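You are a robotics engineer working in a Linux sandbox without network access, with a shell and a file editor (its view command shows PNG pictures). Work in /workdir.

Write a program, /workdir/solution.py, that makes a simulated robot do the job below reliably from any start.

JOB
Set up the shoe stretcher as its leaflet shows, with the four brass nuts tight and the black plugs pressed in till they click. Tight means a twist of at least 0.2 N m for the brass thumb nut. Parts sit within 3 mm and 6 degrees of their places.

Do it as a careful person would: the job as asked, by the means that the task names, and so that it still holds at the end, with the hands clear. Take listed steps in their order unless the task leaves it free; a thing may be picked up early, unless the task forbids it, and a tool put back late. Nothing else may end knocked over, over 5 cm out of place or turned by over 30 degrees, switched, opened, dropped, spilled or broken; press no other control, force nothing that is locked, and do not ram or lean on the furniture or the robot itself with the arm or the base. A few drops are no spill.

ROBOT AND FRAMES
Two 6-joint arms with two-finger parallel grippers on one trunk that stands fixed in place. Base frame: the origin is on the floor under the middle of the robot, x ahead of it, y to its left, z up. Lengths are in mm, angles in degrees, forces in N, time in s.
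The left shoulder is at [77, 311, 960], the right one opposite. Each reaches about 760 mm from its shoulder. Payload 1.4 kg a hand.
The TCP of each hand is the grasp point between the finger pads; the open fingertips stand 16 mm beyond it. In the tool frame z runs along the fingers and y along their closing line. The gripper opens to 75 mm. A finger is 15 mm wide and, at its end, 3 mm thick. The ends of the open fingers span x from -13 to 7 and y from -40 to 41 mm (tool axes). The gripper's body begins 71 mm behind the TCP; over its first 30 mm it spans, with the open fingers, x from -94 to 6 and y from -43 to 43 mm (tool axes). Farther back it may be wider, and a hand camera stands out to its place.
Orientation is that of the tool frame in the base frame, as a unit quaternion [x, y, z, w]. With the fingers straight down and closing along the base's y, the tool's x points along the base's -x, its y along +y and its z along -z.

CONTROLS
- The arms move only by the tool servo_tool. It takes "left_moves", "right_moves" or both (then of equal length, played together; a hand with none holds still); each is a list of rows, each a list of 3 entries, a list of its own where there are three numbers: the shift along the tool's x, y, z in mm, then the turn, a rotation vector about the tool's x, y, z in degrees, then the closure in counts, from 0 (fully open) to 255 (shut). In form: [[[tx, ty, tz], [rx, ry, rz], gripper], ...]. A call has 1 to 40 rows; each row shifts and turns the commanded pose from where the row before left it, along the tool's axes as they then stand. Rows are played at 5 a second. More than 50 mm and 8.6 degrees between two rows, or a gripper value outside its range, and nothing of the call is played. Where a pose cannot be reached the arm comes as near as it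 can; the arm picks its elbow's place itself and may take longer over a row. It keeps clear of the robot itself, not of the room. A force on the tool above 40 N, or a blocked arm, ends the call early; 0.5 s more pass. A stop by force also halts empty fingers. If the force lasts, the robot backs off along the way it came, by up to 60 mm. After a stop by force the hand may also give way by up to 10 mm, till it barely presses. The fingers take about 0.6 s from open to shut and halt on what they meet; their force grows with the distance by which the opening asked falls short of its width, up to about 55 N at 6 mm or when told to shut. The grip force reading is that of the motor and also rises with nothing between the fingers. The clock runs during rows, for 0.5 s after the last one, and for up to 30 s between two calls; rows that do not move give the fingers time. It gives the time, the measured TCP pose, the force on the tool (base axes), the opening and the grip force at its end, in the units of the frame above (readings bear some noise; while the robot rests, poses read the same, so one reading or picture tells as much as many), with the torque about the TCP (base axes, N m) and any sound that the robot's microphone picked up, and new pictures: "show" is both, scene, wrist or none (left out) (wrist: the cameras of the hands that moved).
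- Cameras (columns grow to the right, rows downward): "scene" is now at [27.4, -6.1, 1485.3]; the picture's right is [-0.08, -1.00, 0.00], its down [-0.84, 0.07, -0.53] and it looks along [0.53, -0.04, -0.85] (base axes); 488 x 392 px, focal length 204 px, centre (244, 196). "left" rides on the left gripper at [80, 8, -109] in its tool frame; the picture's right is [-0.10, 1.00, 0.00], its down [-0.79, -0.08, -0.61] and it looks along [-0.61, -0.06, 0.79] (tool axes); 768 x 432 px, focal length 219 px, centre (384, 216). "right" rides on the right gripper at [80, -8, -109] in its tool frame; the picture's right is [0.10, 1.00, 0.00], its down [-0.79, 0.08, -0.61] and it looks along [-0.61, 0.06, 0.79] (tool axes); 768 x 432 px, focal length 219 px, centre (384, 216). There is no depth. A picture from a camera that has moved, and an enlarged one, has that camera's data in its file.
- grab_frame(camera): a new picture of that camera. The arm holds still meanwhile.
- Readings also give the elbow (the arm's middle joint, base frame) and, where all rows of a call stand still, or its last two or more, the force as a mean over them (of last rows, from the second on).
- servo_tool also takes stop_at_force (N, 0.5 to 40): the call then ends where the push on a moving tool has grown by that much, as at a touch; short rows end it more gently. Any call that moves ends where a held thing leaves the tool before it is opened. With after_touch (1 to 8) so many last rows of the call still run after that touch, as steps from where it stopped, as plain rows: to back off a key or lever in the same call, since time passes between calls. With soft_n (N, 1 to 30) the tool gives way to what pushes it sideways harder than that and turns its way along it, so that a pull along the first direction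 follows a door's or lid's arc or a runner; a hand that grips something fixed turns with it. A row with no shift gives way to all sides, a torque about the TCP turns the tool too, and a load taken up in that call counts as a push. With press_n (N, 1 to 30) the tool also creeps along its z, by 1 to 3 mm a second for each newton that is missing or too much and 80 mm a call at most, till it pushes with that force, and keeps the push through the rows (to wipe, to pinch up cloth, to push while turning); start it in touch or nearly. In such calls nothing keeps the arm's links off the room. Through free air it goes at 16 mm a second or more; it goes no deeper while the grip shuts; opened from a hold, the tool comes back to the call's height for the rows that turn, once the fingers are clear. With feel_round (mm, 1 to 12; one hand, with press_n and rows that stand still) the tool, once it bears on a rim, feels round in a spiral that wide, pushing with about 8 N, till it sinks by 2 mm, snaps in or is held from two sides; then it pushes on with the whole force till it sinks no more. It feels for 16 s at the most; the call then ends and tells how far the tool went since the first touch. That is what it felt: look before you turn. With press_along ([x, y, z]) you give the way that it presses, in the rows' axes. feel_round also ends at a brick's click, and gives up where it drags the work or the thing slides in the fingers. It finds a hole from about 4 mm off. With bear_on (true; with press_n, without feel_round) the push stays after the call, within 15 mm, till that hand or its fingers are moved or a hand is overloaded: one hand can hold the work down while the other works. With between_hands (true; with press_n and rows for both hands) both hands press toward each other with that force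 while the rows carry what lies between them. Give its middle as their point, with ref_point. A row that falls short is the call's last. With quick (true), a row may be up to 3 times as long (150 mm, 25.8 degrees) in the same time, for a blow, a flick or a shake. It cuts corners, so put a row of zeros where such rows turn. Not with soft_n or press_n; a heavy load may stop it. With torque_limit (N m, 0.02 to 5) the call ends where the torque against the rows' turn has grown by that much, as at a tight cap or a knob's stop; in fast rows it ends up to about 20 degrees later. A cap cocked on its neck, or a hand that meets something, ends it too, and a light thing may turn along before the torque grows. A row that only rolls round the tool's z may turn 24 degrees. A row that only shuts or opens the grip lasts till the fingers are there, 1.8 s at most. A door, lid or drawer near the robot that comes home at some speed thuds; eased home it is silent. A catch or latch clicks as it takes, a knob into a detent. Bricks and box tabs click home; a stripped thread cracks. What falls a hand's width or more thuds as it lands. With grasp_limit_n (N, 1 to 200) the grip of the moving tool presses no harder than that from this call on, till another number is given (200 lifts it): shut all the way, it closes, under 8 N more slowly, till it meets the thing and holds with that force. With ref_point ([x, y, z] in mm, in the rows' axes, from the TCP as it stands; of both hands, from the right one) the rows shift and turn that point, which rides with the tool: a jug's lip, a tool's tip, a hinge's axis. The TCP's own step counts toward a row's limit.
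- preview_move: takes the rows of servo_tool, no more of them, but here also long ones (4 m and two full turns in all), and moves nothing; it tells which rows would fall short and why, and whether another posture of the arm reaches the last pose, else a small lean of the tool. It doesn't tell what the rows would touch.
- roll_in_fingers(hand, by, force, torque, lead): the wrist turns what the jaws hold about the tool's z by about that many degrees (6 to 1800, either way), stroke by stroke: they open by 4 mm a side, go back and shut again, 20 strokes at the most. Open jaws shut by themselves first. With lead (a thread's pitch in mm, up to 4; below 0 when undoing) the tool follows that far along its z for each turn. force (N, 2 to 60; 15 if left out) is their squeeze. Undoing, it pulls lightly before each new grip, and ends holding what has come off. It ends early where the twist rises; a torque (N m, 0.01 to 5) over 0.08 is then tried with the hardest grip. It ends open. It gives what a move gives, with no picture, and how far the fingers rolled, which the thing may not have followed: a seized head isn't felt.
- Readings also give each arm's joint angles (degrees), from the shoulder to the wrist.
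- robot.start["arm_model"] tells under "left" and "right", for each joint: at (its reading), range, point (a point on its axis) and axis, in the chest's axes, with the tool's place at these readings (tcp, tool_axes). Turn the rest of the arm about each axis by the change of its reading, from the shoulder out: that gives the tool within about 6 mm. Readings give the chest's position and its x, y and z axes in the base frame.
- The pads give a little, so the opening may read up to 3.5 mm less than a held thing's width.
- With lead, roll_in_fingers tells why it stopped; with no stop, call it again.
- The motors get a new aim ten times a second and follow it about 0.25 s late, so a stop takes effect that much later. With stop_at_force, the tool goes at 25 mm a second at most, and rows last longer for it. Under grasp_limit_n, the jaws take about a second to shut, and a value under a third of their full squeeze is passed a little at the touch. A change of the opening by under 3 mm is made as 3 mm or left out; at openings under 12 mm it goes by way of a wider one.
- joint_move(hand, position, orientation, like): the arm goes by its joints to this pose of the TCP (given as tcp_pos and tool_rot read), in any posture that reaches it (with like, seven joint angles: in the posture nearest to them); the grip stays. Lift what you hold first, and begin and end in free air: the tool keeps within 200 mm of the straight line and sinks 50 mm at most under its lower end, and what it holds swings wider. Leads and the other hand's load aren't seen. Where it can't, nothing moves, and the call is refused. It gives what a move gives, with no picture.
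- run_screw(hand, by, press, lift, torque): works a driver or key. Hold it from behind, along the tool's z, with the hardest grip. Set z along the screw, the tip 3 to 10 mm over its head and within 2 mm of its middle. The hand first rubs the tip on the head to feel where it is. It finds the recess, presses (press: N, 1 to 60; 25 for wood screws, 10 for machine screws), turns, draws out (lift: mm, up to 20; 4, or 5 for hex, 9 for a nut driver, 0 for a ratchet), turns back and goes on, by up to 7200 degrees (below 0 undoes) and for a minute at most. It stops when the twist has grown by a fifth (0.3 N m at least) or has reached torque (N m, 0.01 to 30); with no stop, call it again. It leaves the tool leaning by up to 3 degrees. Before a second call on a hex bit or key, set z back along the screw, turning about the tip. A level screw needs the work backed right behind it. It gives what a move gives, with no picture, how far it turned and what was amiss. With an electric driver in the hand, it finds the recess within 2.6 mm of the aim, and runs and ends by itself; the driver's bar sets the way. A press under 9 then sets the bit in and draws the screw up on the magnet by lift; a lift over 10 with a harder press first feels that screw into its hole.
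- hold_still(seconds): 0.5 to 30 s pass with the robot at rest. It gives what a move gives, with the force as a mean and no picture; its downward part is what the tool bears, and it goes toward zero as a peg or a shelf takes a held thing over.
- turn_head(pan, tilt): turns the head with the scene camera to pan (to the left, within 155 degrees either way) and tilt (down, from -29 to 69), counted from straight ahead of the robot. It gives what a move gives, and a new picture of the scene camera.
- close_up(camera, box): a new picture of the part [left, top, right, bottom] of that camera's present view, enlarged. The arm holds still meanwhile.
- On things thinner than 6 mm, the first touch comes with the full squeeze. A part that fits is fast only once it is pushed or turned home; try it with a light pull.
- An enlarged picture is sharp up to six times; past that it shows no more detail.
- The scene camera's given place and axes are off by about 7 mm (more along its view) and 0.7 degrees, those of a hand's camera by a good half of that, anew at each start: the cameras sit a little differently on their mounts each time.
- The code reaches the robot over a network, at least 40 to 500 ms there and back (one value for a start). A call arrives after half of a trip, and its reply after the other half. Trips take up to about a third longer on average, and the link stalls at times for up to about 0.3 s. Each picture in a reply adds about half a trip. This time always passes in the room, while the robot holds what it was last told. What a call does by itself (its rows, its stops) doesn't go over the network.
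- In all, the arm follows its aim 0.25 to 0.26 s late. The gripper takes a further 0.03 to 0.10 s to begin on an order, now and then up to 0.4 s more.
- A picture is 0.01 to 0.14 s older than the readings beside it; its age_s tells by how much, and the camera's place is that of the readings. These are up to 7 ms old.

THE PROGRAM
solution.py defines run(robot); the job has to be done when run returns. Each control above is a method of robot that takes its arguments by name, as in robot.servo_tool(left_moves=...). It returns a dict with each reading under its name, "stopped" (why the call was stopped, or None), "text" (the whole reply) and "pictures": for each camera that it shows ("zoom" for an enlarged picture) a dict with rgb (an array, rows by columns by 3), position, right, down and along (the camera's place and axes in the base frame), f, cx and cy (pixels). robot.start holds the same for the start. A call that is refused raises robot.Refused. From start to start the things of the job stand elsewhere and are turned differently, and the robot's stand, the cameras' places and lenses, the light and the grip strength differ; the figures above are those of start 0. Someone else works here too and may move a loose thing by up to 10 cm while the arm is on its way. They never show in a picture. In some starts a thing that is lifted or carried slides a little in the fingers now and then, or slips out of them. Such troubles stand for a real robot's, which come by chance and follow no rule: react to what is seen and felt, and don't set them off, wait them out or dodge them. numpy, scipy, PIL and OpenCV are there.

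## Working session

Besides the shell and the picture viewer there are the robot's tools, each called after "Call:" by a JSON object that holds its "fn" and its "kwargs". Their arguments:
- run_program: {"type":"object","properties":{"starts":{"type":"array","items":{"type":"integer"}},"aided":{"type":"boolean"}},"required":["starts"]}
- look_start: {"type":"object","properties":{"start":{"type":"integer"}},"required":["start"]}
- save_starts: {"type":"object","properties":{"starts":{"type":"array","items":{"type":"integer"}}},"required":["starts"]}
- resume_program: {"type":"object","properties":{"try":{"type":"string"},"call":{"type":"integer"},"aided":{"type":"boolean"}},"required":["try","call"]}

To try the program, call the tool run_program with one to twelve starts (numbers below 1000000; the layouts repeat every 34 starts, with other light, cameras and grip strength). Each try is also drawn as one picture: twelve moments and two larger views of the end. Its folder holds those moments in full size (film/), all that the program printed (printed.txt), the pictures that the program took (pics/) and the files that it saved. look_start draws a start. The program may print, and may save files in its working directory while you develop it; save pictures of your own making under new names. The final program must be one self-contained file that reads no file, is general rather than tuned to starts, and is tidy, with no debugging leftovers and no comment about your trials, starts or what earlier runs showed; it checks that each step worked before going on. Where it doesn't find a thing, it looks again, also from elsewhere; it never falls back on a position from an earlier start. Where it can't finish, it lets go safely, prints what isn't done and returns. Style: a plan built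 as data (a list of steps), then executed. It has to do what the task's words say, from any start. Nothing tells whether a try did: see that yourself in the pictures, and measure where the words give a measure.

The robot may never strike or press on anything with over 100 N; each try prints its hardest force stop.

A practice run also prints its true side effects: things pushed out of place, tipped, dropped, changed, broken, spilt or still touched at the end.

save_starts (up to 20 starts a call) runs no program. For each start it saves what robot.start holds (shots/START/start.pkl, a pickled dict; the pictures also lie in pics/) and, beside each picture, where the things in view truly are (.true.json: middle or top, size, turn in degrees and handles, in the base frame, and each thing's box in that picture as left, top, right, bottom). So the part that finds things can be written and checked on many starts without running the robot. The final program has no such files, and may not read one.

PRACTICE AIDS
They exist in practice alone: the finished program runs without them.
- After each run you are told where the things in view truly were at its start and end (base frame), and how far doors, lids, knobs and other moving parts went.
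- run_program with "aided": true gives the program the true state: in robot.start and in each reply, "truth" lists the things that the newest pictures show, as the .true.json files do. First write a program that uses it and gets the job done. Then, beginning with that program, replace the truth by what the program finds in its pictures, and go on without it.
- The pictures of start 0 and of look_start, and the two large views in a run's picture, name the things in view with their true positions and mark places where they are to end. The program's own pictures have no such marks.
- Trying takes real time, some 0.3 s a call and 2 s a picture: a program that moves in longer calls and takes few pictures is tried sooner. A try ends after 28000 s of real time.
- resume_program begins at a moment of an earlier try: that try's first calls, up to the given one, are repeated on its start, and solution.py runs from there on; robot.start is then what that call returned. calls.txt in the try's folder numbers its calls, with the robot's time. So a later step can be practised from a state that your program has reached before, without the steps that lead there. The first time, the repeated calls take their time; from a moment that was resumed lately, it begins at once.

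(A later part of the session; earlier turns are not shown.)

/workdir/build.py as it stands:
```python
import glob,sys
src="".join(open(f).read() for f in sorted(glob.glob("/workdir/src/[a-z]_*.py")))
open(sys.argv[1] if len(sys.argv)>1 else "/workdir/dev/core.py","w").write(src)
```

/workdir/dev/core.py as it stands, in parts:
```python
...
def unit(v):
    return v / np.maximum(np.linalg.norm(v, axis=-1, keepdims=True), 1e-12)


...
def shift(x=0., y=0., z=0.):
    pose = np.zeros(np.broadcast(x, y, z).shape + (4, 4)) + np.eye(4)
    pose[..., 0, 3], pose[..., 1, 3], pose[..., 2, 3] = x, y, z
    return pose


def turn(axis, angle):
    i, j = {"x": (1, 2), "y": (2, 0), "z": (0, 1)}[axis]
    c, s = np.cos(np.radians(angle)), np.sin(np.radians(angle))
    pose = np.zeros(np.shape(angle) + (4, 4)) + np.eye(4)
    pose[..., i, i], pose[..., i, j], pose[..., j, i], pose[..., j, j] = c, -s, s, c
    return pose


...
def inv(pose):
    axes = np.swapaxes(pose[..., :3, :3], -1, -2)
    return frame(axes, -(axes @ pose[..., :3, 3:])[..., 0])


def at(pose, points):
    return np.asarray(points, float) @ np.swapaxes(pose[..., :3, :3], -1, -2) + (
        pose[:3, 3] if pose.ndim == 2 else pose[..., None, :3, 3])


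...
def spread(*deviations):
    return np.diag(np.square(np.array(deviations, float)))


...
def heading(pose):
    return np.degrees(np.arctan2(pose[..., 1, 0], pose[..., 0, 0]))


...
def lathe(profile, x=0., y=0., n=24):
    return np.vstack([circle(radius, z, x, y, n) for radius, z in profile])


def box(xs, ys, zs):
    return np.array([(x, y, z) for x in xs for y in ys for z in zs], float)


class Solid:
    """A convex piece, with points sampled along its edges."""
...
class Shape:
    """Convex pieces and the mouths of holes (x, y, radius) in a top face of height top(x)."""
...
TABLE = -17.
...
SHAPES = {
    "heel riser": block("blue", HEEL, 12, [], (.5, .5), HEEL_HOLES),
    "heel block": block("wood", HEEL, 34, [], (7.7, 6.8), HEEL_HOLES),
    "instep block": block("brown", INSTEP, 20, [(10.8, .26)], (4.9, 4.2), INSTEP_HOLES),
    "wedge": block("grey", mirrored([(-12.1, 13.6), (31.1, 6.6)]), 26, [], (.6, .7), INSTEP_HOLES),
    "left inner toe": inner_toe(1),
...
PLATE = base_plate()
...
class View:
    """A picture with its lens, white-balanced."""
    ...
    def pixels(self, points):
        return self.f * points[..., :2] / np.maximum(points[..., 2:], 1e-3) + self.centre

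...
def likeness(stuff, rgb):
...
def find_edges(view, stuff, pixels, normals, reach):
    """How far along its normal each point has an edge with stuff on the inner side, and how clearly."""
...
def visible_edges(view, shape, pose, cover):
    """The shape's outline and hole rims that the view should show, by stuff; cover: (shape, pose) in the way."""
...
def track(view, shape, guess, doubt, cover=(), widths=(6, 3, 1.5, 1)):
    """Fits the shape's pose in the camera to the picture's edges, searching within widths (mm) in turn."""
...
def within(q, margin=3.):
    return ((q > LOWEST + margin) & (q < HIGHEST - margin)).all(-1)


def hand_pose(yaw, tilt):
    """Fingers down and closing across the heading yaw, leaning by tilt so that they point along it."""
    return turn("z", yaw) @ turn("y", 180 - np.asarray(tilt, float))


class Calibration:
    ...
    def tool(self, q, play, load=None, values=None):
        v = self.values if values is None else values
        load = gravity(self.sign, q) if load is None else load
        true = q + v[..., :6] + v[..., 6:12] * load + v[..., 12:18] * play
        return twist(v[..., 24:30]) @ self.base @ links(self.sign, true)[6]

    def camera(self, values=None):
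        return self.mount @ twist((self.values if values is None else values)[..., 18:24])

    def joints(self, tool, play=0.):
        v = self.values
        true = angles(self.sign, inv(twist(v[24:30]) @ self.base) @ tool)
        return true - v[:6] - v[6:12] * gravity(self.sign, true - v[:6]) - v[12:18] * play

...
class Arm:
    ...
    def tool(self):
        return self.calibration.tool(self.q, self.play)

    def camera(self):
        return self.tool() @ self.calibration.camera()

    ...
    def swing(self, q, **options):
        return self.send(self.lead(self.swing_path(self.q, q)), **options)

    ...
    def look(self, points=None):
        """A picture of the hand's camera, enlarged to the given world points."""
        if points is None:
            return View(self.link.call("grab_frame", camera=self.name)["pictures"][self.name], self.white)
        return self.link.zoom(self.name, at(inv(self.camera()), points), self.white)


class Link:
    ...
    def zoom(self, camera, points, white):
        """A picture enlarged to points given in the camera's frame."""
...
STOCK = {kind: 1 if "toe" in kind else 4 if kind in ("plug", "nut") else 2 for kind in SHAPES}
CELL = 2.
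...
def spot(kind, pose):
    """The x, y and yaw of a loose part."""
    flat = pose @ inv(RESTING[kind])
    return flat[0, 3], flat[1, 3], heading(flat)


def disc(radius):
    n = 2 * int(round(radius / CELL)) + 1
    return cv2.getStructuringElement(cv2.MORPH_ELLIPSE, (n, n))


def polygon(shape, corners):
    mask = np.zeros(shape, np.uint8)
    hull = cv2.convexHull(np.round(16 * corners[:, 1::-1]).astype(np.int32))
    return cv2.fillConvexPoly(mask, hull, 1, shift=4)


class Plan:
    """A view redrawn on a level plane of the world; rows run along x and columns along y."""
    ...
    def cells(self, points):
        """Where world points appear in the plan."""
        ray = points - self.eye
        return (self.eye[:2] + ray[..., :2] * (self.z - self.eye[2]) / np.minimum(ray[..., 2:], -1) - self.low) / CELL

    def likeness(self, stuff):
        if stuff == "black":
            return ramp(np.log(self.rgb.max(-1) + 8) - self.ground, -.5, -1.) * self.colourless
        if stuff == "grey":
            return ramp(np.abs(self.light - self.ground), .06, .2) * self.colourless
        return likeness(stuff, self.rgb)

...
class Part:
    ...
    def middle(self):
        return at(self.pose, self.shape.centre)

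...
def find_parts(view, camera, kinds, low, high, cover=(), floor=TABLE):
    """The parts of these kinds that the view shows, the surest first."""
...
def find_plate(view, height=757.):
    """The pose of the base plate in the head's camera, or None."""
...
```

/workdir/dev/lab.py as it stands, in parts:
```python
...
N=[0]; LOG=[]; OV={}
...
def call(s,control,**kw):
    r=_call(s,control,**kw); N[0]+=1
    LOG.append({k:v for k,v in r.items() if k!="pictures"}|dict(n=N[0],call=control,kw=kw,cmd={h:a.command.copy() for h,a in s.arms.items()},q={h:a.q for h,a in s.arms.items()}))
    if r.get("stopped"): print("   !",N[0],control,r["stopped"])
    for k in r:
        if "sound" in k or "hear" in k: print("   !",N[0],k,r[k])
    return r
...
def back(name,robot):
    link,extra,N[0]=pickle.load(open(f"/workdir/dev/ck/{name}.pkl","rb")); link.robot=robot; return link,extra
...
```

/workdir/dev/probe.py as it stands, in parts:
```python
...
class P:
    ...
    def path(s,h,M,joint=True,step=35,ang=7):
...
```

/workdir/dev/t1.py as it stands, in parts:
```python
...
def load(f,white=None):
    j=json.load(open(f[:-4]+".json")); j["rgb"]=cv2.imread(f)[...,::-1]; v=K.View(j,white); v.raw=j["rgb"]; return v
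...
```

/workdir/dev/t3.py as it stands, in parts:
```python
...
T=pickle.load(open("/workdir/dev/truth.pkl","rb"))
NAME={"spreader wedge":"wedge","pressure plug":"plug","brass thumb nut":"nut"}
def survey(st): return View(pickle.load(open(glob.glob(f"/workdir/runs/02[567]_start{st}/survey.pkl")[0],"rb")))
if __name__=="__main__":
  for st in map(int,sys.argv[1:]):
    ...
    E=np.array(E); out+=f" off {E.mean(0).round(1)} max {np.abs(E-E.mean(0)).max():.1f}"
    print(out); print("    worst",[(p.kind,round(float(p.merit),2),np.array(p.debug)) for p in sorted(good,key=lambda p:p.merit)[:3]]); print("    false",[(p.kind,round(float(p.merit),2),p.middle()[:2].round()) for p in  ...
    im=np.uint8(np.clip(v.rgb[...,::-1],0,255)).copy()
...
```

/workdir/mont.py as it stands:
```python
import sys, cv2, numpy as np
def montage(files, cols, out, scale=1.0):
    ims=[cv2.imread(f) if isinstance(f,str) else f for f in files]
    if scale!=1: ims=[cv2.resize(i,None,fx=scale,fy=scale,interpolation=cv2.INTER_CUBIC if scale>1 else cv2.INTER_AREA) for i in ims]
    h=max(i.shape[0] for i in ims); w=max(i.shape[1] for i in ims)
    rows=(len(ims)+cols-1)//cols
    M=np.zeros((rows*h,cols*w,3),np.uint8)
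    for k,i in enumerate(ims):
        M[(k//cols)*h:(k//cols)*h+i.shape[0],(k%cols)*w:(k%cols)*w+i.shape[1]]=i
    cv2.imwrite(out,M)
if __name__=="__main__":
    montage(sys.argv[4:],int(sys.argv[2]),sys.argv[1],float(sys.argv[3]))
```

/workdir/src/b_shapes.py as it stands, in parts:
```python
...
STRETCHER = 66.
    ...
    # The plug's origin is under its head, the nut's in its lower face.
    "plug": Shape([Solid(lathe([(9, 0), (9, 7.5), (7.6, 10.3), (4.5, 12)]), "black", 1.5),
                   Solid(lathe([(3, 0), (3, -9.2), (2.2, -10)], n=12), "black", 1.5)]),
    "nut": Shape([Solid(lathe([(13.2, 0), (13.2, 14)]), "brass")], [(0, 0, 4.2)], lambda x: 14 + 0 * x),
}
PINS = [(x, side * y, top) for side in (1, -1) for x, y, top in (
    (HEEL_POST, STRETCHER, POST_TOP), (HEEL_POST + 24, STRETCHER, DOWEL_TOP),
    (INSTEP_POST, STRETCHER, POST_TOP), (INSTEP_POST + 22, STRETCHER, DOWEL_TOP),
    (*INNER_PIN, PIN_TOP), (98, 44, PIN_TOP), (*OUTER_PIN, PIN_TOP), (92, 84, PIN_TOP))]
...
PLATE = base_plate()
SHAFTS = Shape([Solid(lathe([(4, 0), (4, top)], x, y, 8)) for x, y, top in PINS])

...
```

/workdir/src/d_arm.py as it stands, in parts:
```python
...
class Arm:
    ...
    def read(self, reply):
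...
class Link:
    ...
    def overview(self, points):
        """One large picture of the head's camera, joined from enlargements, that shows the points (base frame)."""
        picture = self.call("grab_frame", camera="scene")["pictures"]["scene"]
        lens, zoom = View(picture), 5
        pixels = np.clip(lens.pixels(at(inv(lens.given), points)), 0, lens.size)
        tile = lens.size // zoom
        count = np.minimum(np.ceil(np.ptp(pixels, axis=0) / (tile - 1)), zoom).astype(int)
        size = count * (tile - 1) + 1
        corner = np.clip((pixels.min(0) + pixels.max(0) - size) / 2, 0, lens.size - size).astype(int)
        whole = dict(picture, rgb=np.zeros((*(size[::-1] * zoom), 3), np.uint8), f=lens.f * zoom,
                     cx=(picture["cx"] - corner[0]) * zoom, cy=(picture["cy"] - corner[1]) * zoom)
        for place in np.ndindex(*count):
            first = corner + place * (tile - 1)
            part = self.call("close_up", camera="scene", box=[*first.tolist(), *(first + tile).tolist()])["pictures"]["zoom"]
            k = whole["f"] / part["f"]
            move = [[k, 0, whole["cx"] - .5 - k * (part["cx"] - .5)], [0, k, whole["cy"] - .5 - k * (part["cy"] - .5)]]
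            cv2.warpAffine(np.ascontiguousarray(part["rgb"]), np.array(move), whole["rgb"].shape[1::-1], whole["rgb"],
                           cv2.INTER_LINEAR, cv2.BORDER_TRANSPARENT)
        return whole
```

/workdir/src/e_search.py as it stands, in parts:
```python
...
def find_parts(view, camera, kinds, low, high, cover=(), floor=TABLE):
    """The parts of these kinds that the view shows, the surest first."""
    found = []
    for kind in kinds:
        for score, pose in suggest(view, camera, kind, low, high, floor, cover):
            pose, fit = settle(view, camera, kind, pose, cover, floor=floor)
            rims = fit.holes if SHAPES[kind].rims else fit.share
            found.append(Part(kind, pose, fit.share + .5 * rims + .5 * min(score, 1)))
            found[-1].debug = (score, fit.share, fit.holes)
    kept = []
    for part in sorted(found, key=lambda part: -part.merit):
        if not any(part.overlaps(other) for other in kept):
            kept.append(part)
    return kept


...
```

```bash
cd /workdir && cat > dev/t4.py <<'E'
from t3 import *
if __name__=="__main__":
  O={}
  for st in map(int,sys.argv[2:]):
    v=survey(st); P=find_plate(v); cam=inv(P); PL=v.given@P
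    parts=find_parts(v,cam,SHAPES,(-260,-520),(300,520)); good=[]
    for k in SHAPES: good+=[p for p in parts if p.kind==k][:STOCK[k]]
    # true plate pose: correct the scene camera's offset with the listed truth
    PL=shift(*PL[:2,3],757)@turn("z",heading(PL)); E=[]
    for n,c,yaw in T[st]:
        k=NAME.get(n,n.replace(" half","")); d=[at(PL,p.middle())[:2]-c[:2] for p in good if p.kind==k]
        d=d[np.argmin(list(map(np.linalg.norm,d)))]
        if np.linalg.norm(d)<30: E.append(d)
    O[st]=(shift(*-np.mean(E,0))@PL,cam,[(p.kind,p.pose) for p in good])
  pickle.dump(O,open(sys.argv[1],"wb"))
E
cd dev && (python3 t4.py /tmp/a.pkl 0 1 2 3 4 5 6 7 8 9 & python3 t4.py /tmp/b.pkl 10 11 12 13 14 15 16 17 18 19; wait) && python3 - <<'E'
from t3 import *
O=pickle.load(open("/tmp/a.pkl","rb"))|pickle.load(open("/tmp/b.pkl","rb")); pickle.dump(O,open("layouts.pkl","wb"))
for st,(PL,cam,ps) in O.items():
    print(st,PL[:2,3].round(),*["%s(%d,%d,%d)"%(k[0],*at(PL,[*spot(k,p)[:2],0])[:2],spot(k,p)[2]) for k,p in ps if k in("plug","nut")])
E
```

```text
0 [525. -20.] p(513,399,-121) p(331,268,-176) p(341,-416,121) p(325,-288,-46) n(341,4,0) n(349,-99,0) n(459,119,0) n(483,-165,0)
1 [524.  30.] p(688,362,-98) p(400,-274,61) p(789,-377,44) p(342,151,-92) n(379,-204,0) n(326,-238,0) n(387,305,0) n(469,169,0)
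2 [424. -20.] p(412,-383,104) p(480,303,-142) p(388,-434,142) p(676,271,115) n(401,-312,0) n(463,361,0) n(243,-351,0) n(253,-30,0)
3 [374. -20.] p(590,433,-87) p(279,402,-149) p(641,-333,-102) p(386,-327,-3) n(498,298,0) n(560,-157,0) n(199,-69,0)
4 [474.  79.] p(586,461,-54) p(307,76,150) p(462,-331,-54) p(605,515,54) n(330,-101,0) n(325,505,0) n(451,504,0) n(278,192,0)
5 [475. -20.] p(290,292,-160) p(393,-426,82) p(566,299,39) p(309,-396,28) n(304,-105,0) n(289,76,0) n(294,151,0) n(306,347,0)
6 [424.  30.] p(260,425,-90) p(260,-290,85) p(262,109,-58) p(497,-320,117) n(260,49,0) n(241,-32,0) n(247,-195,0) n(261,165,0)
7 [374. -20.] p(406,-397,30) p(609,345,132) p(244,395,93) p(313,-430,-66) n(205,-22,0) n(204,39,0) n(195,-115,0)
8 [524. -70.] p(706,187,58) p(337,-291,-167) p(334,18,-44) p(537,-460,-167) n(359,-185,0) n(345,-29,0) n(356,-105,0) n(344,336,0)
9 [523. -21.] p(354,256,-117) p(515,-400,49) p(393,-427,0) p(499,385,41) n(333,87,0) n(351,-222,0) n(538,320,0) n(357,-135,0)
10 [474.  80.] p(404,-215,35) p(564,396,112) p(726,-286,-50) p(376,479,0) n(286,50,0) n(322,-56,0) n(308,555,0) n(324,336,0)
11 [474. -70.] p(547,272,54) p(731,-280,-97) p(467,253,149) p(644,-286,140) n(285,-66,0) n(477,-436,0) n(300,-170,0) n(308,203,0)
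12 [524.  30.] p(723,-359,147) p(494,316,-125) p(434,165,-31) p(362,82,-88) n(345,-192,0) n(478,-371,0) n(530,424,0) n(328,339,0)
13 [525.  30.] p(787,-276,162) p(339,-285,178) p(361,268,-176) p(348,135,97) n(571,452,0) n(341,421,0) n(357,83,0) n(367,-346,0)
14 [374.  30.] p(512,440,-10) p(480,-299,28) p(211,309,28) p(326,-279,71) n(381,-308,0) n(201,492,0) n(356,453,0)
15 [473. -71.] p(361,163,91) p(512,247,-82) p(275,-191,-67) p(332,-347,-37) n(461,-419,0) n(297,-126,0) n(380,217,0) n(314,322,0)
16 [424.  30.] p(271,332,-89) p(545,-377,-134) p(232,-325,8) p(257,104,-119) n(433,-362,0) n(457,436,0) n(233,443,0) n(237,-54,0)
17 [424. -70.] p(487,276,-32) p(277,80,155) p(252,-390,-51) p(266,-473,-74) n(250,-67,0) n(282,-305,0) n(244,-178,0) n(312,186,0)
18 [423.  80.] p(367,353,-108) p(539,465,137) p(249,-310,161) p(238,-204,-21) n(252,77,0) n(329,492,0) n(274,-134,0) n(301,356,0)
19 [423. -70.] p(232,181,-102) p(455,-462,-39) p(275,236,8) p(244,-57,-56) n(255,39,0) n(251,-417,0) n(426,290,0) n(241,-325,0)
```

```bash
cd /workdir && cat > solution.py <<'E'
import sys; sys.path.insert(0,"/workdir/dev")
from lab import *
def run(robot):
    L,B=back("cal7",robot); a=L.arms["right"]; cal=a.calibration; out=[]
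    PL,cam,ps=pickle.load(open("/workdir/dev/layouts.pkl","rb"))[7]
    for kind,xy,views in (("plug",(406,-397),((0,0),(0,35),(0,-30),(90,20),(-90,20),(-50,40),(50,45))),("nut",(195,-115),((100,0),(100,30),(130,20),(80,45)))):
        W=min((p for k,p in ps if k==kind),key=lambda p:np.linalg.norm(at(PL,p[:3,3])[:2]-xy))
        c=at(W,SHAPES[kind].centre)
        for yaw,tilt in views:
            q=cal.joints(shift(*c[:2],45 if kind=="plug" else 110)@hand_pose(yaw,tilt)@shift(-20))
            if not within(q): print("skip",yaw,tilt); continue
            a.swing(cal.joints(shift(z=40)@a.tool()) if within(cal.joints(shift(z=40)@a.tool())) and a.tool()[2,3]<100 else a.q)
            a.swing(q,rest=3); v=a.look(c+box((-1,1),(-1,1),(-1,1))*14); out.append((kind,v,a.camera(),W)); print(N[0],kind,yaw,tilt)
    pickle.dump(out,open("views.pkl","wb"))
    a.swing(cal.joints(shift(-40,-200,150)@hand_pose(0,30))); L.call("grab_frame",camera="left"); L.zoom("scene",at(inv(L.lenses["scene"].given)@inv(B)@a.tool(),box((-120,100),(-100,100),(20,-280))),None)
E
```

```text
(no output)
```

Call:
{"fn": "resume_program", "kwargs": {"try": "017_start7", "call": 17}}

```text
start 7: the program ran to its end; ended at 85 s after 33 calls; force stops 0; side effects: none; picture: runs/028_start7/film.png
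truly, at the start (base frame, mm): left outer toe half middle [448.0, 246.0, 753.0], turned -103.0 degrees; left inner toe half middle [442.0, 140.0, 753.0], turned -94.0 degrees; spreader wedge middle [373.0, 400.0, 753.0], turned -6.0 degrees; instep block middle [484.0, 376.0, 750.0], turned -162.0 degrees; heel riser middle [286.0, 141.0, 746.0], turned -97.0 degrees; heel block middle [194.0, 226.0, 757.0], turned 2.0 degrees; right outer toe half middle [446.0, -263.0, 753.0], turned -99.0 degrees; right inner toe half middle [444.0, -177.0, 753.0], turned -82.0 degrees; spreader wedge middle [606.0, -311.0, 753.0], turned -27.0 degrees; instep block middle [512.0, -376.0, 750.0], turned -83.0 degrees; heel riser middle [295.0, -188.0, 746.0], turned -91.0 degrees; heel block middle [311.0, -308.0, 757.0], turned -84.0 degrees; pressure plug middle [608.0, 346.0, 749.0], turned 42.0 degrees; pressure plug middle [245.0, 397.0, 749.0], turned -87.0 degrees; brass thumb nut middle [196.0, -115.0, 747.0], turned 177.0 degrees; brass thumb nut middle [189.0, 151.0, 747.0], turned 21.0 degrees
truly, at the end (base frame, mm): left outer toe half middle [448.0, 246.0, 753.0], turned -103.0 degrees; left inner toe half middle [442.0, 140.0, 753.0], turned -94.0 degrees; spreader wedge middle [373.0, 400.0, 753.0], turned -6.0 degrees; instep block middle [484.0, 376.0, 750.0], turned -162.0 degrees; heel riser middle [286.0, 141.0, 746.0], turned -97.0 degrees; heel block middle [194.0, 226.0, 757.0], turned 2.0 degrees; right outer toe half middle [446.0, -263.0, 753.0], turned -99.0 degrees; right inner toe half middle [444.0, -177.0, 753.0], turned -82.0 degrees; spreader wedge middle [606.0, -311.0, 753.0], turned -27.0 degrees; instep block middle [512.0, -376.0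, 750.0], turned -83.0 degrees; heel riser middle [295.0, -188.0, 746.0], turned -91.0 degrees; heel block middle [311.0, -308.0, 757.0], turned -84.0 degrees; pressure plug middle [608.0, 346.0, 749.0], turned 42.0 degrees; pressure plug middle [245.0, 397.0, 749.0], turned -87.0 degrees; brass thumb nut middle [196.0, -115.0, 747.0], turned 177.0 degrees; brass thumb nut middle [189.0, 151.0, 747.0], turned 21.0 degrees
20 plug 0 0
23 plug 0 35
skip 0 -30
26 plug 90 20
29 plug -90 20
32 plug -50 40
35 plug 50 45
38 nut 100 0
41 nut 100 30
44 nut 130 20
47 nut 80 45
```

```bash
cd /workdir && python3 mont.py v/m.png 4 0.62 runs/028_start7/pics/*zoom.png && ls runs/028_start7/pics
```

```text
023_right.json
023_right.png
026_zoom.json
026_zoom.png
030_zoom.json
030_zoom.png
034_zoom.json
034_zoom.png
038_zoom.json
038_zoom.png
041_zoom.json
041_zoom.png
046_zoom.json
046_zoom.png
050_zoom.json
050_zoom.png
053_zoom.json
053_zoom.png
057_zoom.json
057_zoom.png
061_zoom.json
061_zoom.png
063_left.json
063_left.png
064_zoom.json
064_zoom.png
```

View /workdir/v/m.png

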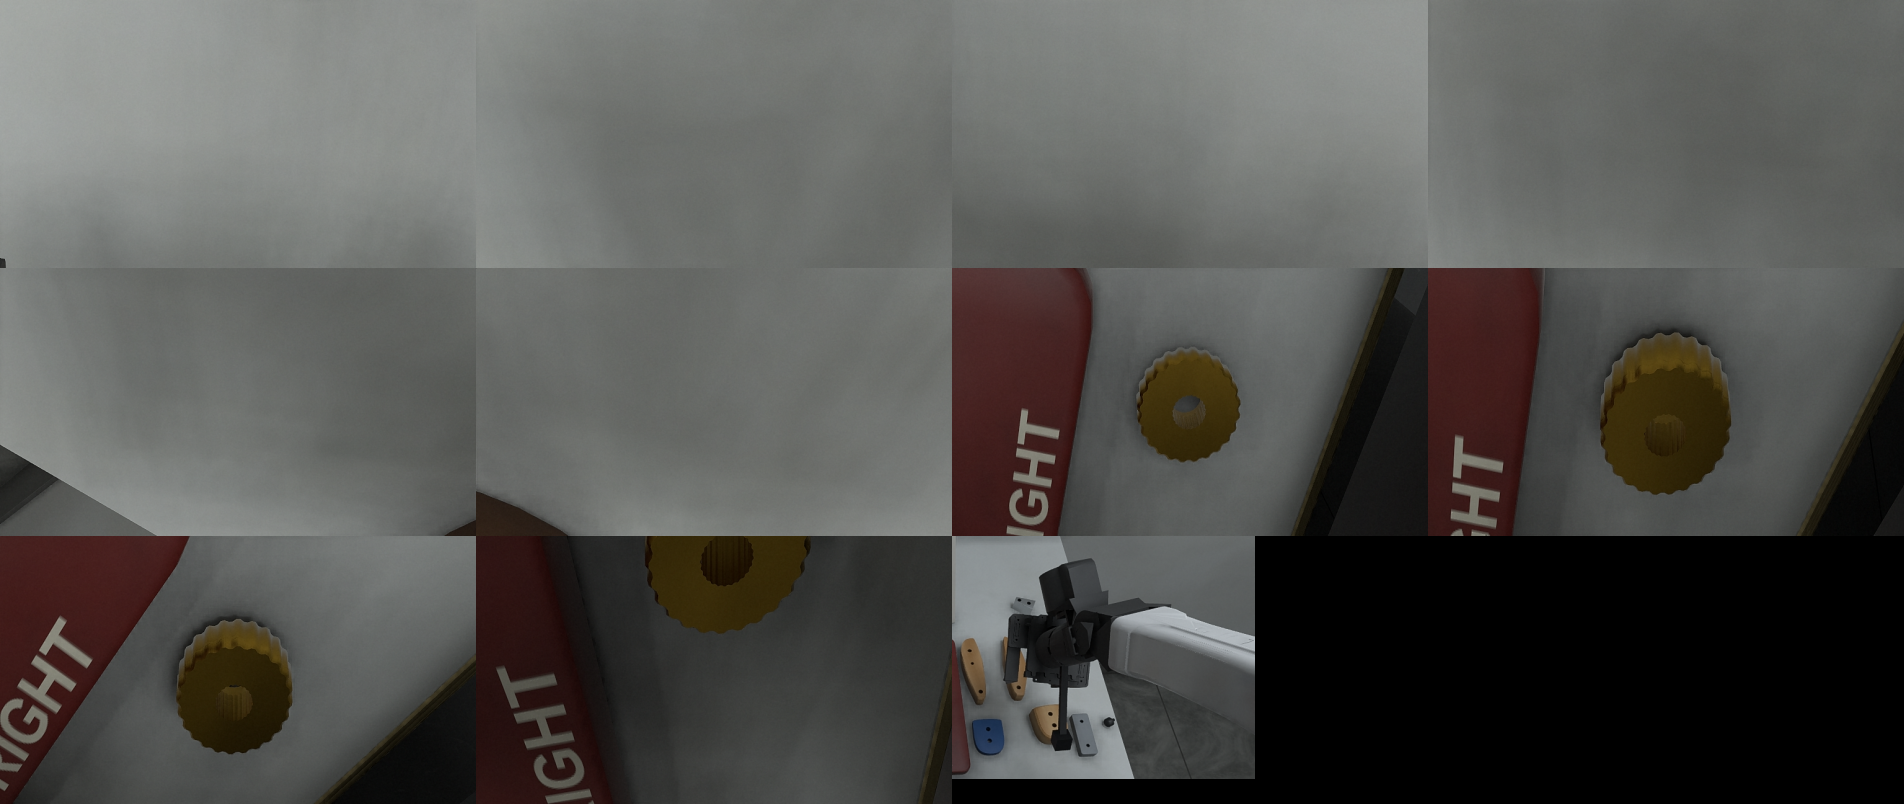

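```bash
cd /workdir && cp runs/028_start7/views.pkl dev/views_nut.pkl && sed -i 's/for kind,xy,views in .*/for kind,xy,views in (("plug",(406,-397),((0,0),)),("plug",(313,-430),((0,0),(0,35),(-66,-25),(90,20),(-90,20),(-50,40),(25,45),(24,10),(-110,0)))):/' solution.py
```

```text
(no output)
```

Call:
{"fn": "resume_program", "kwargs": {"try": "017_start7", "call": 17}}

```text
start 7: the program ran to its end; ended at 79 s after 30 calls; force stops 0; side effects: none; picture: runs/029_start7/film.png
truly, at the start (base frame, mm): left outer toe half middle [448.0, 246.0, 753.0], turned -103.0 degrees; left inner toe half middle [442.0, 140.0, 753.0], turned -94.0 degrees; spreader wedge middle [373.0, 400.0, 753.0], turned -6.0 degrees; instep block middle [484.0, 376.0, 750.0], turned -162.0 degrees; heel riser middle [286.0, 141.0, 746.0], turned -97.0 degrees; heel block middle [194.0, 226.0, 757.0], turned 2.0 degrees; right outer toe half middle [446.0, -263.0, 753.0], turned -99.0 degrees; right inner toe half middle [444.0, -177.0, 753.0], turned -82.0 degrees; spreader wedge middle [606.0, -311.0, 753.0], turned -27.0 degrees; instep block middle [512.0, -376.0, 750.0], turned -83.0 degrees; heel riser middle [295.0, -188.0, 746.0], turned -91.0 degrees; heel block middle [311.0, -308.0, 757.0], turned -84.0 degrees; pressure plug middle [608.0, 346.0, 749.0], turned 42.0 degrees; pressure plug middle [245.0, 397.0, 749.0], turned -87.0 degrees; brass thumb nut middle [196.0, -115.0, 747.0], turned 177.0 degrees; brass thumb nut middle [189.0, 151.0, 747.0], turned 21.0 degrees
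truly, at the end (base frame, mm): left outer toe half middle [448.0, 246.0, 753.0], turned -103.0 degrees; left inner toe half middle [442.0, 140.0, 753.0], turned -94.0 degrees; spreader wedge middle [373.0, 400.0, 753.0], turned -6.0 degrees; instep block middle [484.0, 376.0, 750.0], turned -162.0 degrees; heel riser middle [286.0, 141.0, 746.0], turned -97.0 degrees; heel block middle [194.0, 226.0, 757.0], turned 2.0 degrees; right outer toe half middle [446.0, -263.0, 753.0], turned -99.0 degrees; right inner toe half middle [444.0, -177.0, 753.0], turned -82.0 degrees; spreader wedge middle [606.0, -311.0, 753.0], turned -27.0 degrees; instep block middle [512.0, -376.0, 750.0], turned -83.0 degrees; heel riser middle [295.0, -188.0, 746.0], turned -91.0 degrees; heel block middle [311.0, -308.0, 757.0], turned -84.0 degrees; pressure plug middle [608.0, 346.0, 749.0], turned 42.0 degrees; pressure plug middle [245.0, 397.0, 749.0], turned -87.0 degrees; brass thumb nut middle [196.0, -115.0, 747.0], turned 177.0 degrees; brass thumb nut middle [189.0, 151.0, 747.0], turned 21.0 degrees
20 plug 0 0
23 plug 0 0
26 plug 0 35
29 plug -66 -25
skip 90 20
32 plug -90 20
35 plug -50 40
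38 plug 25 45
41 plug 24 10
44 plug -110 0
```

```bash
cd /workdir && cp runs/029_start7/views.pkl dev/views_plug.pkl && python3 mont.py v/m.png 3 0.7 runs/029_start7/pics/*zoom.png
```

```text
(no output)
```

View /workdir/v/m.png

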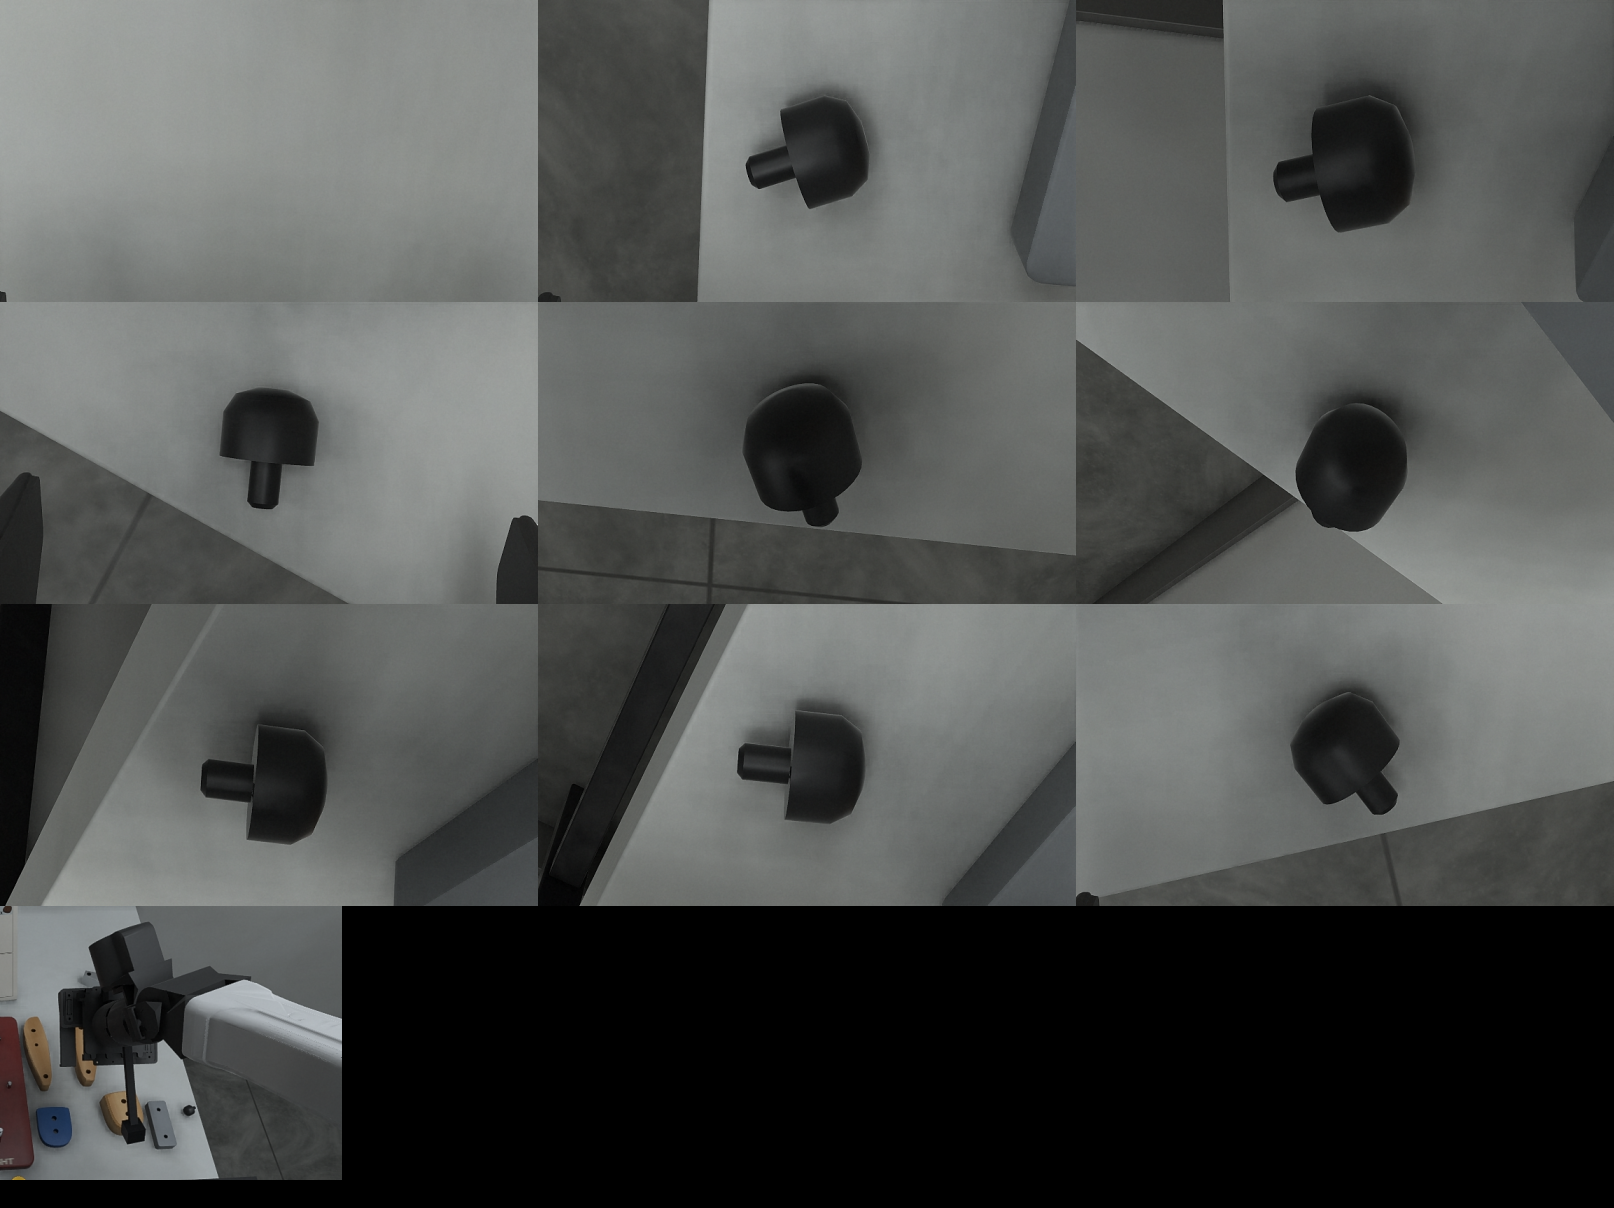

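```bash
cd /workdir/dev && cat > t5.py <<'E'
from core import *
import pickle
from scipy.optimize import minimize
np.set_printoptions(precision=2,suppress=True,linewidth=200)
def plug(p): return Shape([Solid(lathe([(9,0),(9,p[0]),(p[1],p[2]),(p[3],p[4]),(.5,p[5])],n=32),"black",1),Solid(lathe([(p[6],0),(p[6],-p[7]+p[8]),(p[6]-p[8],-p[7])],n=16),"black",.7)])
V=[x for x in pickle.load(open("views_plug.pkl","rb"))][1:]
p=np.array([7.8,7,11.5,3.5,12.6,13,2.8,8.4,.6]); P=[inv(c)@W for k,v,c,W in V]
P=[track(v,plug(p),g,spread(8,8,8,10,10,.01),(),(14,9,6,3,1.5,1)).pose for (k,v,c,W),g in zip(V,P)]
for it in range(8):
    E=[]
    for i,(k,v,c,W) in enumerate(V):
        f=track(v,plug(p),P[i],spread(2,2,2,3,3,.01),(),(1.5,1,1)); P[i]=f.pose
        st,pt,al,out,ln=visible_edges(v,plug(p),f.pose,()); s=at(f.pose,pt); n=np.cross(s,al@f.pose[:3,:3].T); n=unit(n[:,:2]*np.sign((n*(out@f.pose[:3,:3].T)).sum(1))[:,None])
        off,w=find_edges(v,"black",v.pixels(s),n,10); sc=v.f/s[:,2]
        nn=unit(np.cross(pt-inv(f.pose)[:3,3],al)); nn*=np.sign((nn*out).sum(1))[:,None]
        E.append((pt,nn,off/sc,w*ln,np.hypot(*pt[:,:2].T)<3.4))
        if it==7: print(f.share,(c@f.pose)[:3,3],(c@f.pose)[:3,2])
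    pt,nn,off,w,_=map(np.concatenate,zip(*E)); stem=pt[:,2]<-.01; d=(pt*nn).sum(1)+off
    def cost(x):
        a,b=(s.points for s in plug(x).solids); h=np.where(stem,(nn@b.T).max(1),(nn@a.T).max(1)); return (w*np.log1p(((h-d)/.15)**2)).sum()
    p=minimize(cost,p,method="Powell",options=dict(maxfev=400)).x; print(p)
V=pickle.load(open("views_nut.pkl","rb"))[-4:]
for k,v,c,W in V:
    for R in (13,13.2,13.4):
        f=track(v,Shape([Solid(lathe([(R,0),(R,14)]),"brass")],[(0,0,4.2)],lambda x:14+0*x),inv(c)@W,spread(8,8,8,.5,.5,.01),(),(9,6,3,1.5,1)); print(R,round(f.share,2),round(f.holes,2),(c@f.pose)[:3,3])
E
python3 t5.py
```

```text
[ 7.74  6.98 11.44  3.47 12.64 13.13  2.96  8.85  1.18]
[ 7.75  7.   11.38  3.53 12.69 13.04  2.95  9.    1.2 ]
[ 7.74  7.03 11.34  3.51 12.7  13.11  2.97  9.06  1.18]
[ 7.78  7.05 11.29  3.56 12.72 12.99  2.96  9.11  1.17]
[ 7.76  7.06 11.3   3.44 12.69 13.07  2.97  9.14  1.14]
[ 7.75  7.12 11.21  3.46 12.72 12.96  2.97  9.17  1.12]
[ 7.73  7.1  11.25  3.04 12.74 13.04  2.97  9.2   1.11]
1.0 [ -58.62 -413.35   -8.24] [-0.4   0.92  0.01]
1.0 [ -58.95 -413.72   -7.44] [-0.4   0.91  0.01]
1.0 [ -60.08 -413.38   -7.46] [-0.4   0.92  0.02]
0.9875723834180933 [ -58.87 -414.88   -7.9 ] [-0.4   0.92 -0.  ]
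0.980765413084377 [ -59.21 -414.75   -7.1 ] [-0.39  0.92  0.  ]
1.0 [ -58.14 -414.     -7.  ] [-0.43  0.9   0.02]
1.0 [ -58.04 -413.85   -8.08] [-0.41  0.91  0.03]
1.0 [ -59.06 -414.91   -7.54] [-0.4   0.92  0.  ]
[ 7.72  7.14 11.17  3.16 12.76  8.86  2.98  9.22  1.09]
13 0.56 0.0 [-181.65  -90.59  -29.14]
13.2 0.57 0.0 [-182.06  -89.86  -31.75]
13.4 0.54 0.0 [-182.49  -89.03  -34.45]
13 0.47 0.32 [-179.31  -94.1   -18.35]
13.2 0.47 0.25 [-179.85  -92.47  -20.89]
13.4 0.47 0.25 [-180.23  -91.39  -22.66]
13 0.44 0.0 [-178.57  -93.67  -16.72]
13.2 0.46 0.0 [-178.73  -93.48  -17.42]
13.4 0.46 0.0 [-179.35  -92.83  -19.  ]
13 0.98 1.0 [-179.47  -92.41  -18.78]
13.2 0.98 1.0 [-179.35  -90.47  -20.94]
13.4 0.98 1.0 [-179.2   -88.37  -23.27]
```

```bash
cd /workdir/dev && cat > t5.py <<'E'
from core import *
import pickle
V=pickle.load(open("views_nut.pkl","rb"))[-4:]; ims=[]
for k,v,c,W in V:
    sh=Shape([Solid(lathe([(13.2,0),(13.2,14)]),"brass")],[(0,0,4.2)],lambda x:14+0*x)
    f=track(v,sh,inv(c)@W,spread(8,8,1,.5,.5,.01),(),(9,6,3,1.5,1)); print(f.share,(c@f.pose)[:3,3], f.pose[:3,3])
    im=np.uint8(np.clip(v.rgb[...,::-1]/255,0,1)**.6*255).copy()
    for u in v.pixels(at(f.pose,visible_edges(v,sh,f.pose,())[1])).round().astype(int): im[u[1]:u[1]+2,u[0]:u[0]+2]=(0,255,0)
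    l=np.uint8(255*likeness("brass",v.rgb)); ims.append(np.vstack([im[:,190:560],np.dstack([l]*3)[:,190:560]]))
cv2.imwrite("../v/m.png",np.hstack(ims))
E
python3 t5.py
```

```text
0.39831075232051805 [-180.16761385  -93.13239379  -16.90308371] [ 13.75561772 -93.76785699 224.48981937]
0.5273006932990044 [-179.11952897  -94.96544854  -17.45604074] [  16.46871146 -134.96132366  174.39427715]
0.45569749802338094 [-178.53007277  -93.73370968  -16.99010093] [  13.48130015 -119.5440792   196.77830183]
1.0 [-179.6210154   -93.56012703  -17.76299355] [  23.58542359 -144.43987202  137.30668106]
```

View /workdir/v/m.png

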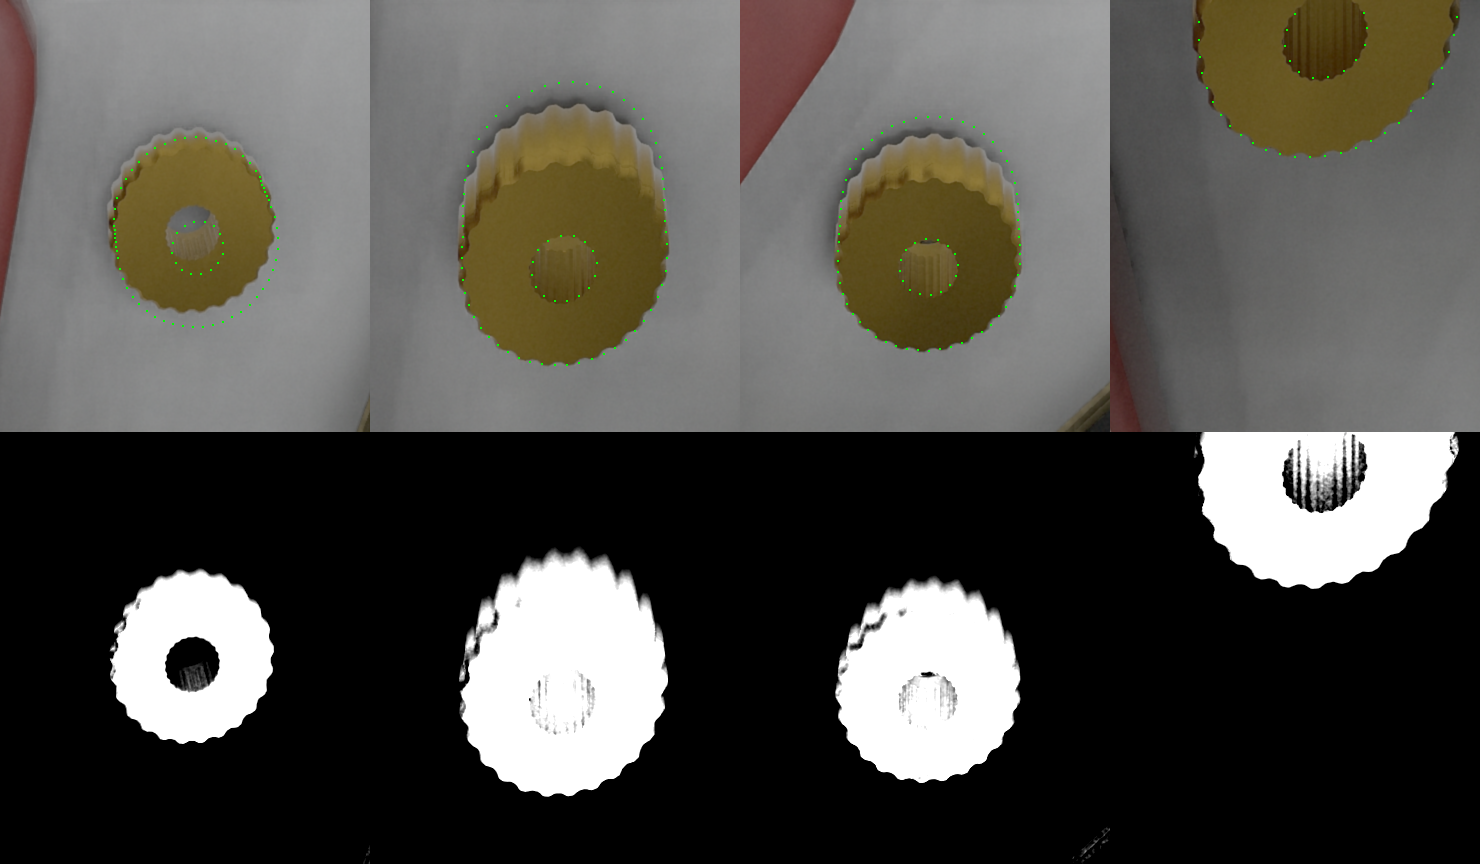

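```bash
cd /workdir
python3 - <<'E'
import re
s=open("src/b_shapes.py").read()
s=s.replace('''Shape([Solid(lathe([(9, 0), (9, 7.5), (7.6, 10.3), (4.5, 12)]), "black", 1.5),
                   Solid(lathe([(3, 0), (3, -9.2), (2.2, -10)], n=12), "black", 1.5)]),''','''Shape([Solid(lathe([(9, 0), (9, 7.8), (7.1, 11.2), (3.3, 12.7), (.5, 13)]), "black", 1.5),
                   Solid(lathe([(3, 0), (3, -8), (1.9, -9.1)], n=12), "black", 1.5)]),''')
s=s.replace('''Shape([Solid(lathe([(13.2, 0), (13.2, 14)]), "brass")]''','''Shape([Solid(lathe([(13.2, 5), (13.2, 14)]), "brass")]''')
s=s.replace('''SHAFTS = Shape([Solid(lathe([(4, 0), (4, top)], x, y, 8)) for x, y, top in PINS])''','''FITTINGS = Shape([Solid(lathe([(4, 0), (4, top)], x, y, 8)) for x, y, top in PINS]
                 + [Solid(box((-58, -26), (y - 6, y + 6), (0, 12))) for y in (STRETCHER, -STRETCHER)]
                 + [Solid(lathe([(6, 0), (6, 4)], x, 0, 8)) for x in (-135, 135)])''')
open("src/b_shapes.py","w").write(s)
s=open("src/d_arm.py").read()
s=s.replace('''            cv2.warpAffine(np.ascontiguousarray(part["rgb"]), np.array(move), whole["rgb"].shape[1::-1], whole["rgb"],
                           cv2.INTER_LINEAR, cv2.BORDER_TRANSPARENT)''','''            same = picture["rgb"][first[1]:first[1] + tile[1], first[0]:first[0] + tile[0]]
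            cv2.warpAffine(cv2.convertScaleAbs(part["rgb"], alpha=same.mean() / part["rgb"].mean()), np.array(move),
                           whole["rgb"].shape[1::-1], whole["rgb"], cv2.INTER_LINEAR, cv2.BORDER_TRANSPARENT)''')
open("src/d_arm.py","w").write(s)
s=open("src/e_search.py").read()
s=s.replace("            found[-1].debug = (score, fit.share, fit.holes)\n","")
open("src/e_search.py","w").write(s)
E
sed -i 's/,np.array(p.debug))/)/' dev/t3.py; python3 build.py; ls runs/026_start7/pics; cat runs/026_start7/pics/005_zoom.json 2>/dev/null | head -30
```

```text
000_left.json
000_left.png
000_right.json
000_right.png
000_scene.json
000_scene.png
004_scene.json
004_scene.png
005_scene.json
005_scene.png
006_zoom.json
006_zoom.png
007_zoom.json
007_zoom.png
008_zoom.json
008_zoom.png
009_zoom.json
009_zoom.png
010_zoom.json
010_zoom.png
011_zoom.json
011_zoom.png
012_zoom.json
012_zoom.png
013_zoom.json
013_zoom.png
014_scene.json
014_scene.png
```

```bash
cd /workdir && cat dev/t1.py | head -12; cat runs/026_start7/pics/006_zoom.json; grep close_up runs/026_start7/calls.txt | head -3
```

```text
import core as K, pickle, numpy as np, time, cv2, json
import kin, data
np.set_printoptions(precision=2,suppress=True,linewidth=200)
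def load(f,white=None):
    j=json.load(open(f[:-4]+".json")); j["rgb"]=cv2.imread(f)[...,::-1]; v=K.View(j,white); v.raw=j["rgb"]; return v
if __name__=="__main__":
  for st in (3,7):
    C=pickle.load(open(f"cal_008_start{st}.pkl","rb"))
    for h in C:
        s=K.SIDES[h]; cal=K.Calibration(s,K.inv(C[h]["PL"])); print(h,K.untwist(K.inv(cal.mount)@C[h]["mount"])); t=time.time(); out=[]
        q=C[h]["D"][3]["q"]; assert np.allclose(K.links(s,q)[6],kin.fk(h,q)) and np.allclose(K.angles(s,kin.fk(h,q)),q) and np.allclose(K.gravity(s,q),data.gravity(h,q))
        for d in C[h]["D"]:
{"position": [24.5, 2.4, 1482.4], "right": [0.0339, -0.9994, 0.0], "down": [-0.8663, -0.0294, -0.4987], "along": [0.4984, 0.0169, -0.8668], "f": 1142.5, "cx": 1000.4, "cy": 356.8, "age_s": 0.035}5 8.7 s close_up
6 8.8 s close_up
7 9.0 s close_up
```

```bash
cd /workdir && cat > src/f_room.py <<'E'


# ---------------------------------------------------------------- the room

AREA = (-400, -620), (460, 640)
SLAB = box((-200, 166), (-385, 385), (700, 862))


def survey_table(view, camera, known):
    """Where the table is bare, and how tall the unknown things on it can be at most."""
    plan = Plan(view, camera, *AREA, TABLE)
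    smooth = cv2.GaussianBlur(plan.light, (0, 0), .6)
    plain = plan.valid & (cv2.morphologyEx(smooth, cv2.MORPH_GRADIENT, disc(2)) < .07) & (plan.colourless > .5)
    own = np.max([polygon(plain.shape, plan.cells(at(pose, solid.points)))
                  for shape, pose in known for solid in shape.solids], 0)
    own = cv2.dilate(own, disc(8))
    labels = ndimage.label(cv2.morphologyEx(np.uint8(plain), cv2.MORPH_OPEN, disc(4)))[0]
    beside = (cv2.dilate(own, disc(12)) > own) & (labels > 0)
    touches = np.bincount(labels[beside], minlength=labels.max() + 1)
    bare = (touches >= 40)[labels] & (plan.light > np.median(plan.light[beside]) - .7)
    table = polygon(bare.shape, np.argwhere(bare))
    strange = np.uint8(~cv2.dilate(np.uint8(bare), disc(2)).astype(bool) & (own == 0))
    standing = cv2.morphologyEx(strange, cv2.MORPH_OPEN, disc(4)) & cv2.erode(table, disc(10))
    heights, eye = np.full(bare.shape, TABLE, np.float32), ((plan.eye[:2] - plan.low) / CELL)[::-1]
    for z in np.arange(TABLE + 6, 250, 6):
        heights[standing > 0] = z
        k = (plan.eye[2] - TABLE) / (plan.eye[2] - z)
        standing &= cv2.warpAffine(strange, np.c_[k * np.eye(2), (1 - k) * eye], bare.shape[::-1],
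                                   flags=cv2.INTER_NEAREST | cv2.WARP_INVERSE_MAP, borderValue=1)
    return cv2.erode(table, disc(6)) > 0, heights
E
python3 build.py; cat > dev/t6.py <<'E'
from t3 import *
import json
def remosaic(st):
    d=glob.glob(f"/workdir/runs/02[567]_start{st}")[0]; w=pickle.load(open(d+"/survey.pkl","rb")); fs=sorted(glob.glob(d+"/pics/*zoom.png"))
    sc=[f for f in sorted(glob.glob(d+"/pics/*scene.png")) if f<fs[0]][-1]; J=json.load(open(sc[:-4]+".json")); full=cv2.imread(sc)[...,::-1]
    for f in fs:
        j=json.load(open(f[:-4]+".json")); im=np.ascontiguousarray(cv2.imread(f)[...,::-1]); z=j["f"]/J["f"]; k=w["f"]/j["f"]
        x,y=round(J["cx"]-j["cx"]/z),round(J["cy"]-j["cy"]/z); same=full[y:y+round(im.shape[0]/z),x:x+round(im.shape[1]/z)]
        move=[[k,0,w["cx"]-.5-k*(j["cx"]-.5)],[0,k,w["cy"]-.5-k*(j["cy"]-.5)]]
        cv2.warpAffine(cv2.convertScaleAbs(im,alpha=same.mean()/im.mean()),np.array(move),w["rgb"].shape[1::-1],w["rgb"],1,cv2.BORDER_TRANSPARENT)
    return View(w)
if __name__=="__main__":
    O=pickle.load(open("/workdir/dev/layouts.pkl","rb")); ims=[]
    for st in map(int,sys.argv[1:]):
        PL,cam,ps=O[st]; v=remosaic(st); table,H=survey_table(v,cam,[(PLATE,np.eye(4)),(FITTINGS,np.eye(4))]+[(SHAPES[k],p) for k,p in ps])
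        im=np.uint8(np.clip(Plan(v,cam,*AREA,TABLE).rgb[...,::-1],0,255)).copy(); im[~table]//=2
        c=cv2.applyColorMap(np.uint8(np.clip((H-TABLE)*1.5,0,255)),cv2.COLORMAP_JET); im[H>TABLE]=(im[H>TABLE]*.4+.6*c[H>TABLE]); im=im[::-1,::-1].copy()[10:380]; cv2.putText(im,str(st),(3,20),0,.7,(255,0,255),2); ims.append(im)
    cv2.imwrite("/workdir/v/m.png",np.vstack([np.hstack(ims[i:i+3]) for i in range(0,len(ims),3)]))
E
python3 dev/t6.py 7 3 9 14 15 1 0 12 18
```

```text
(no output)
```

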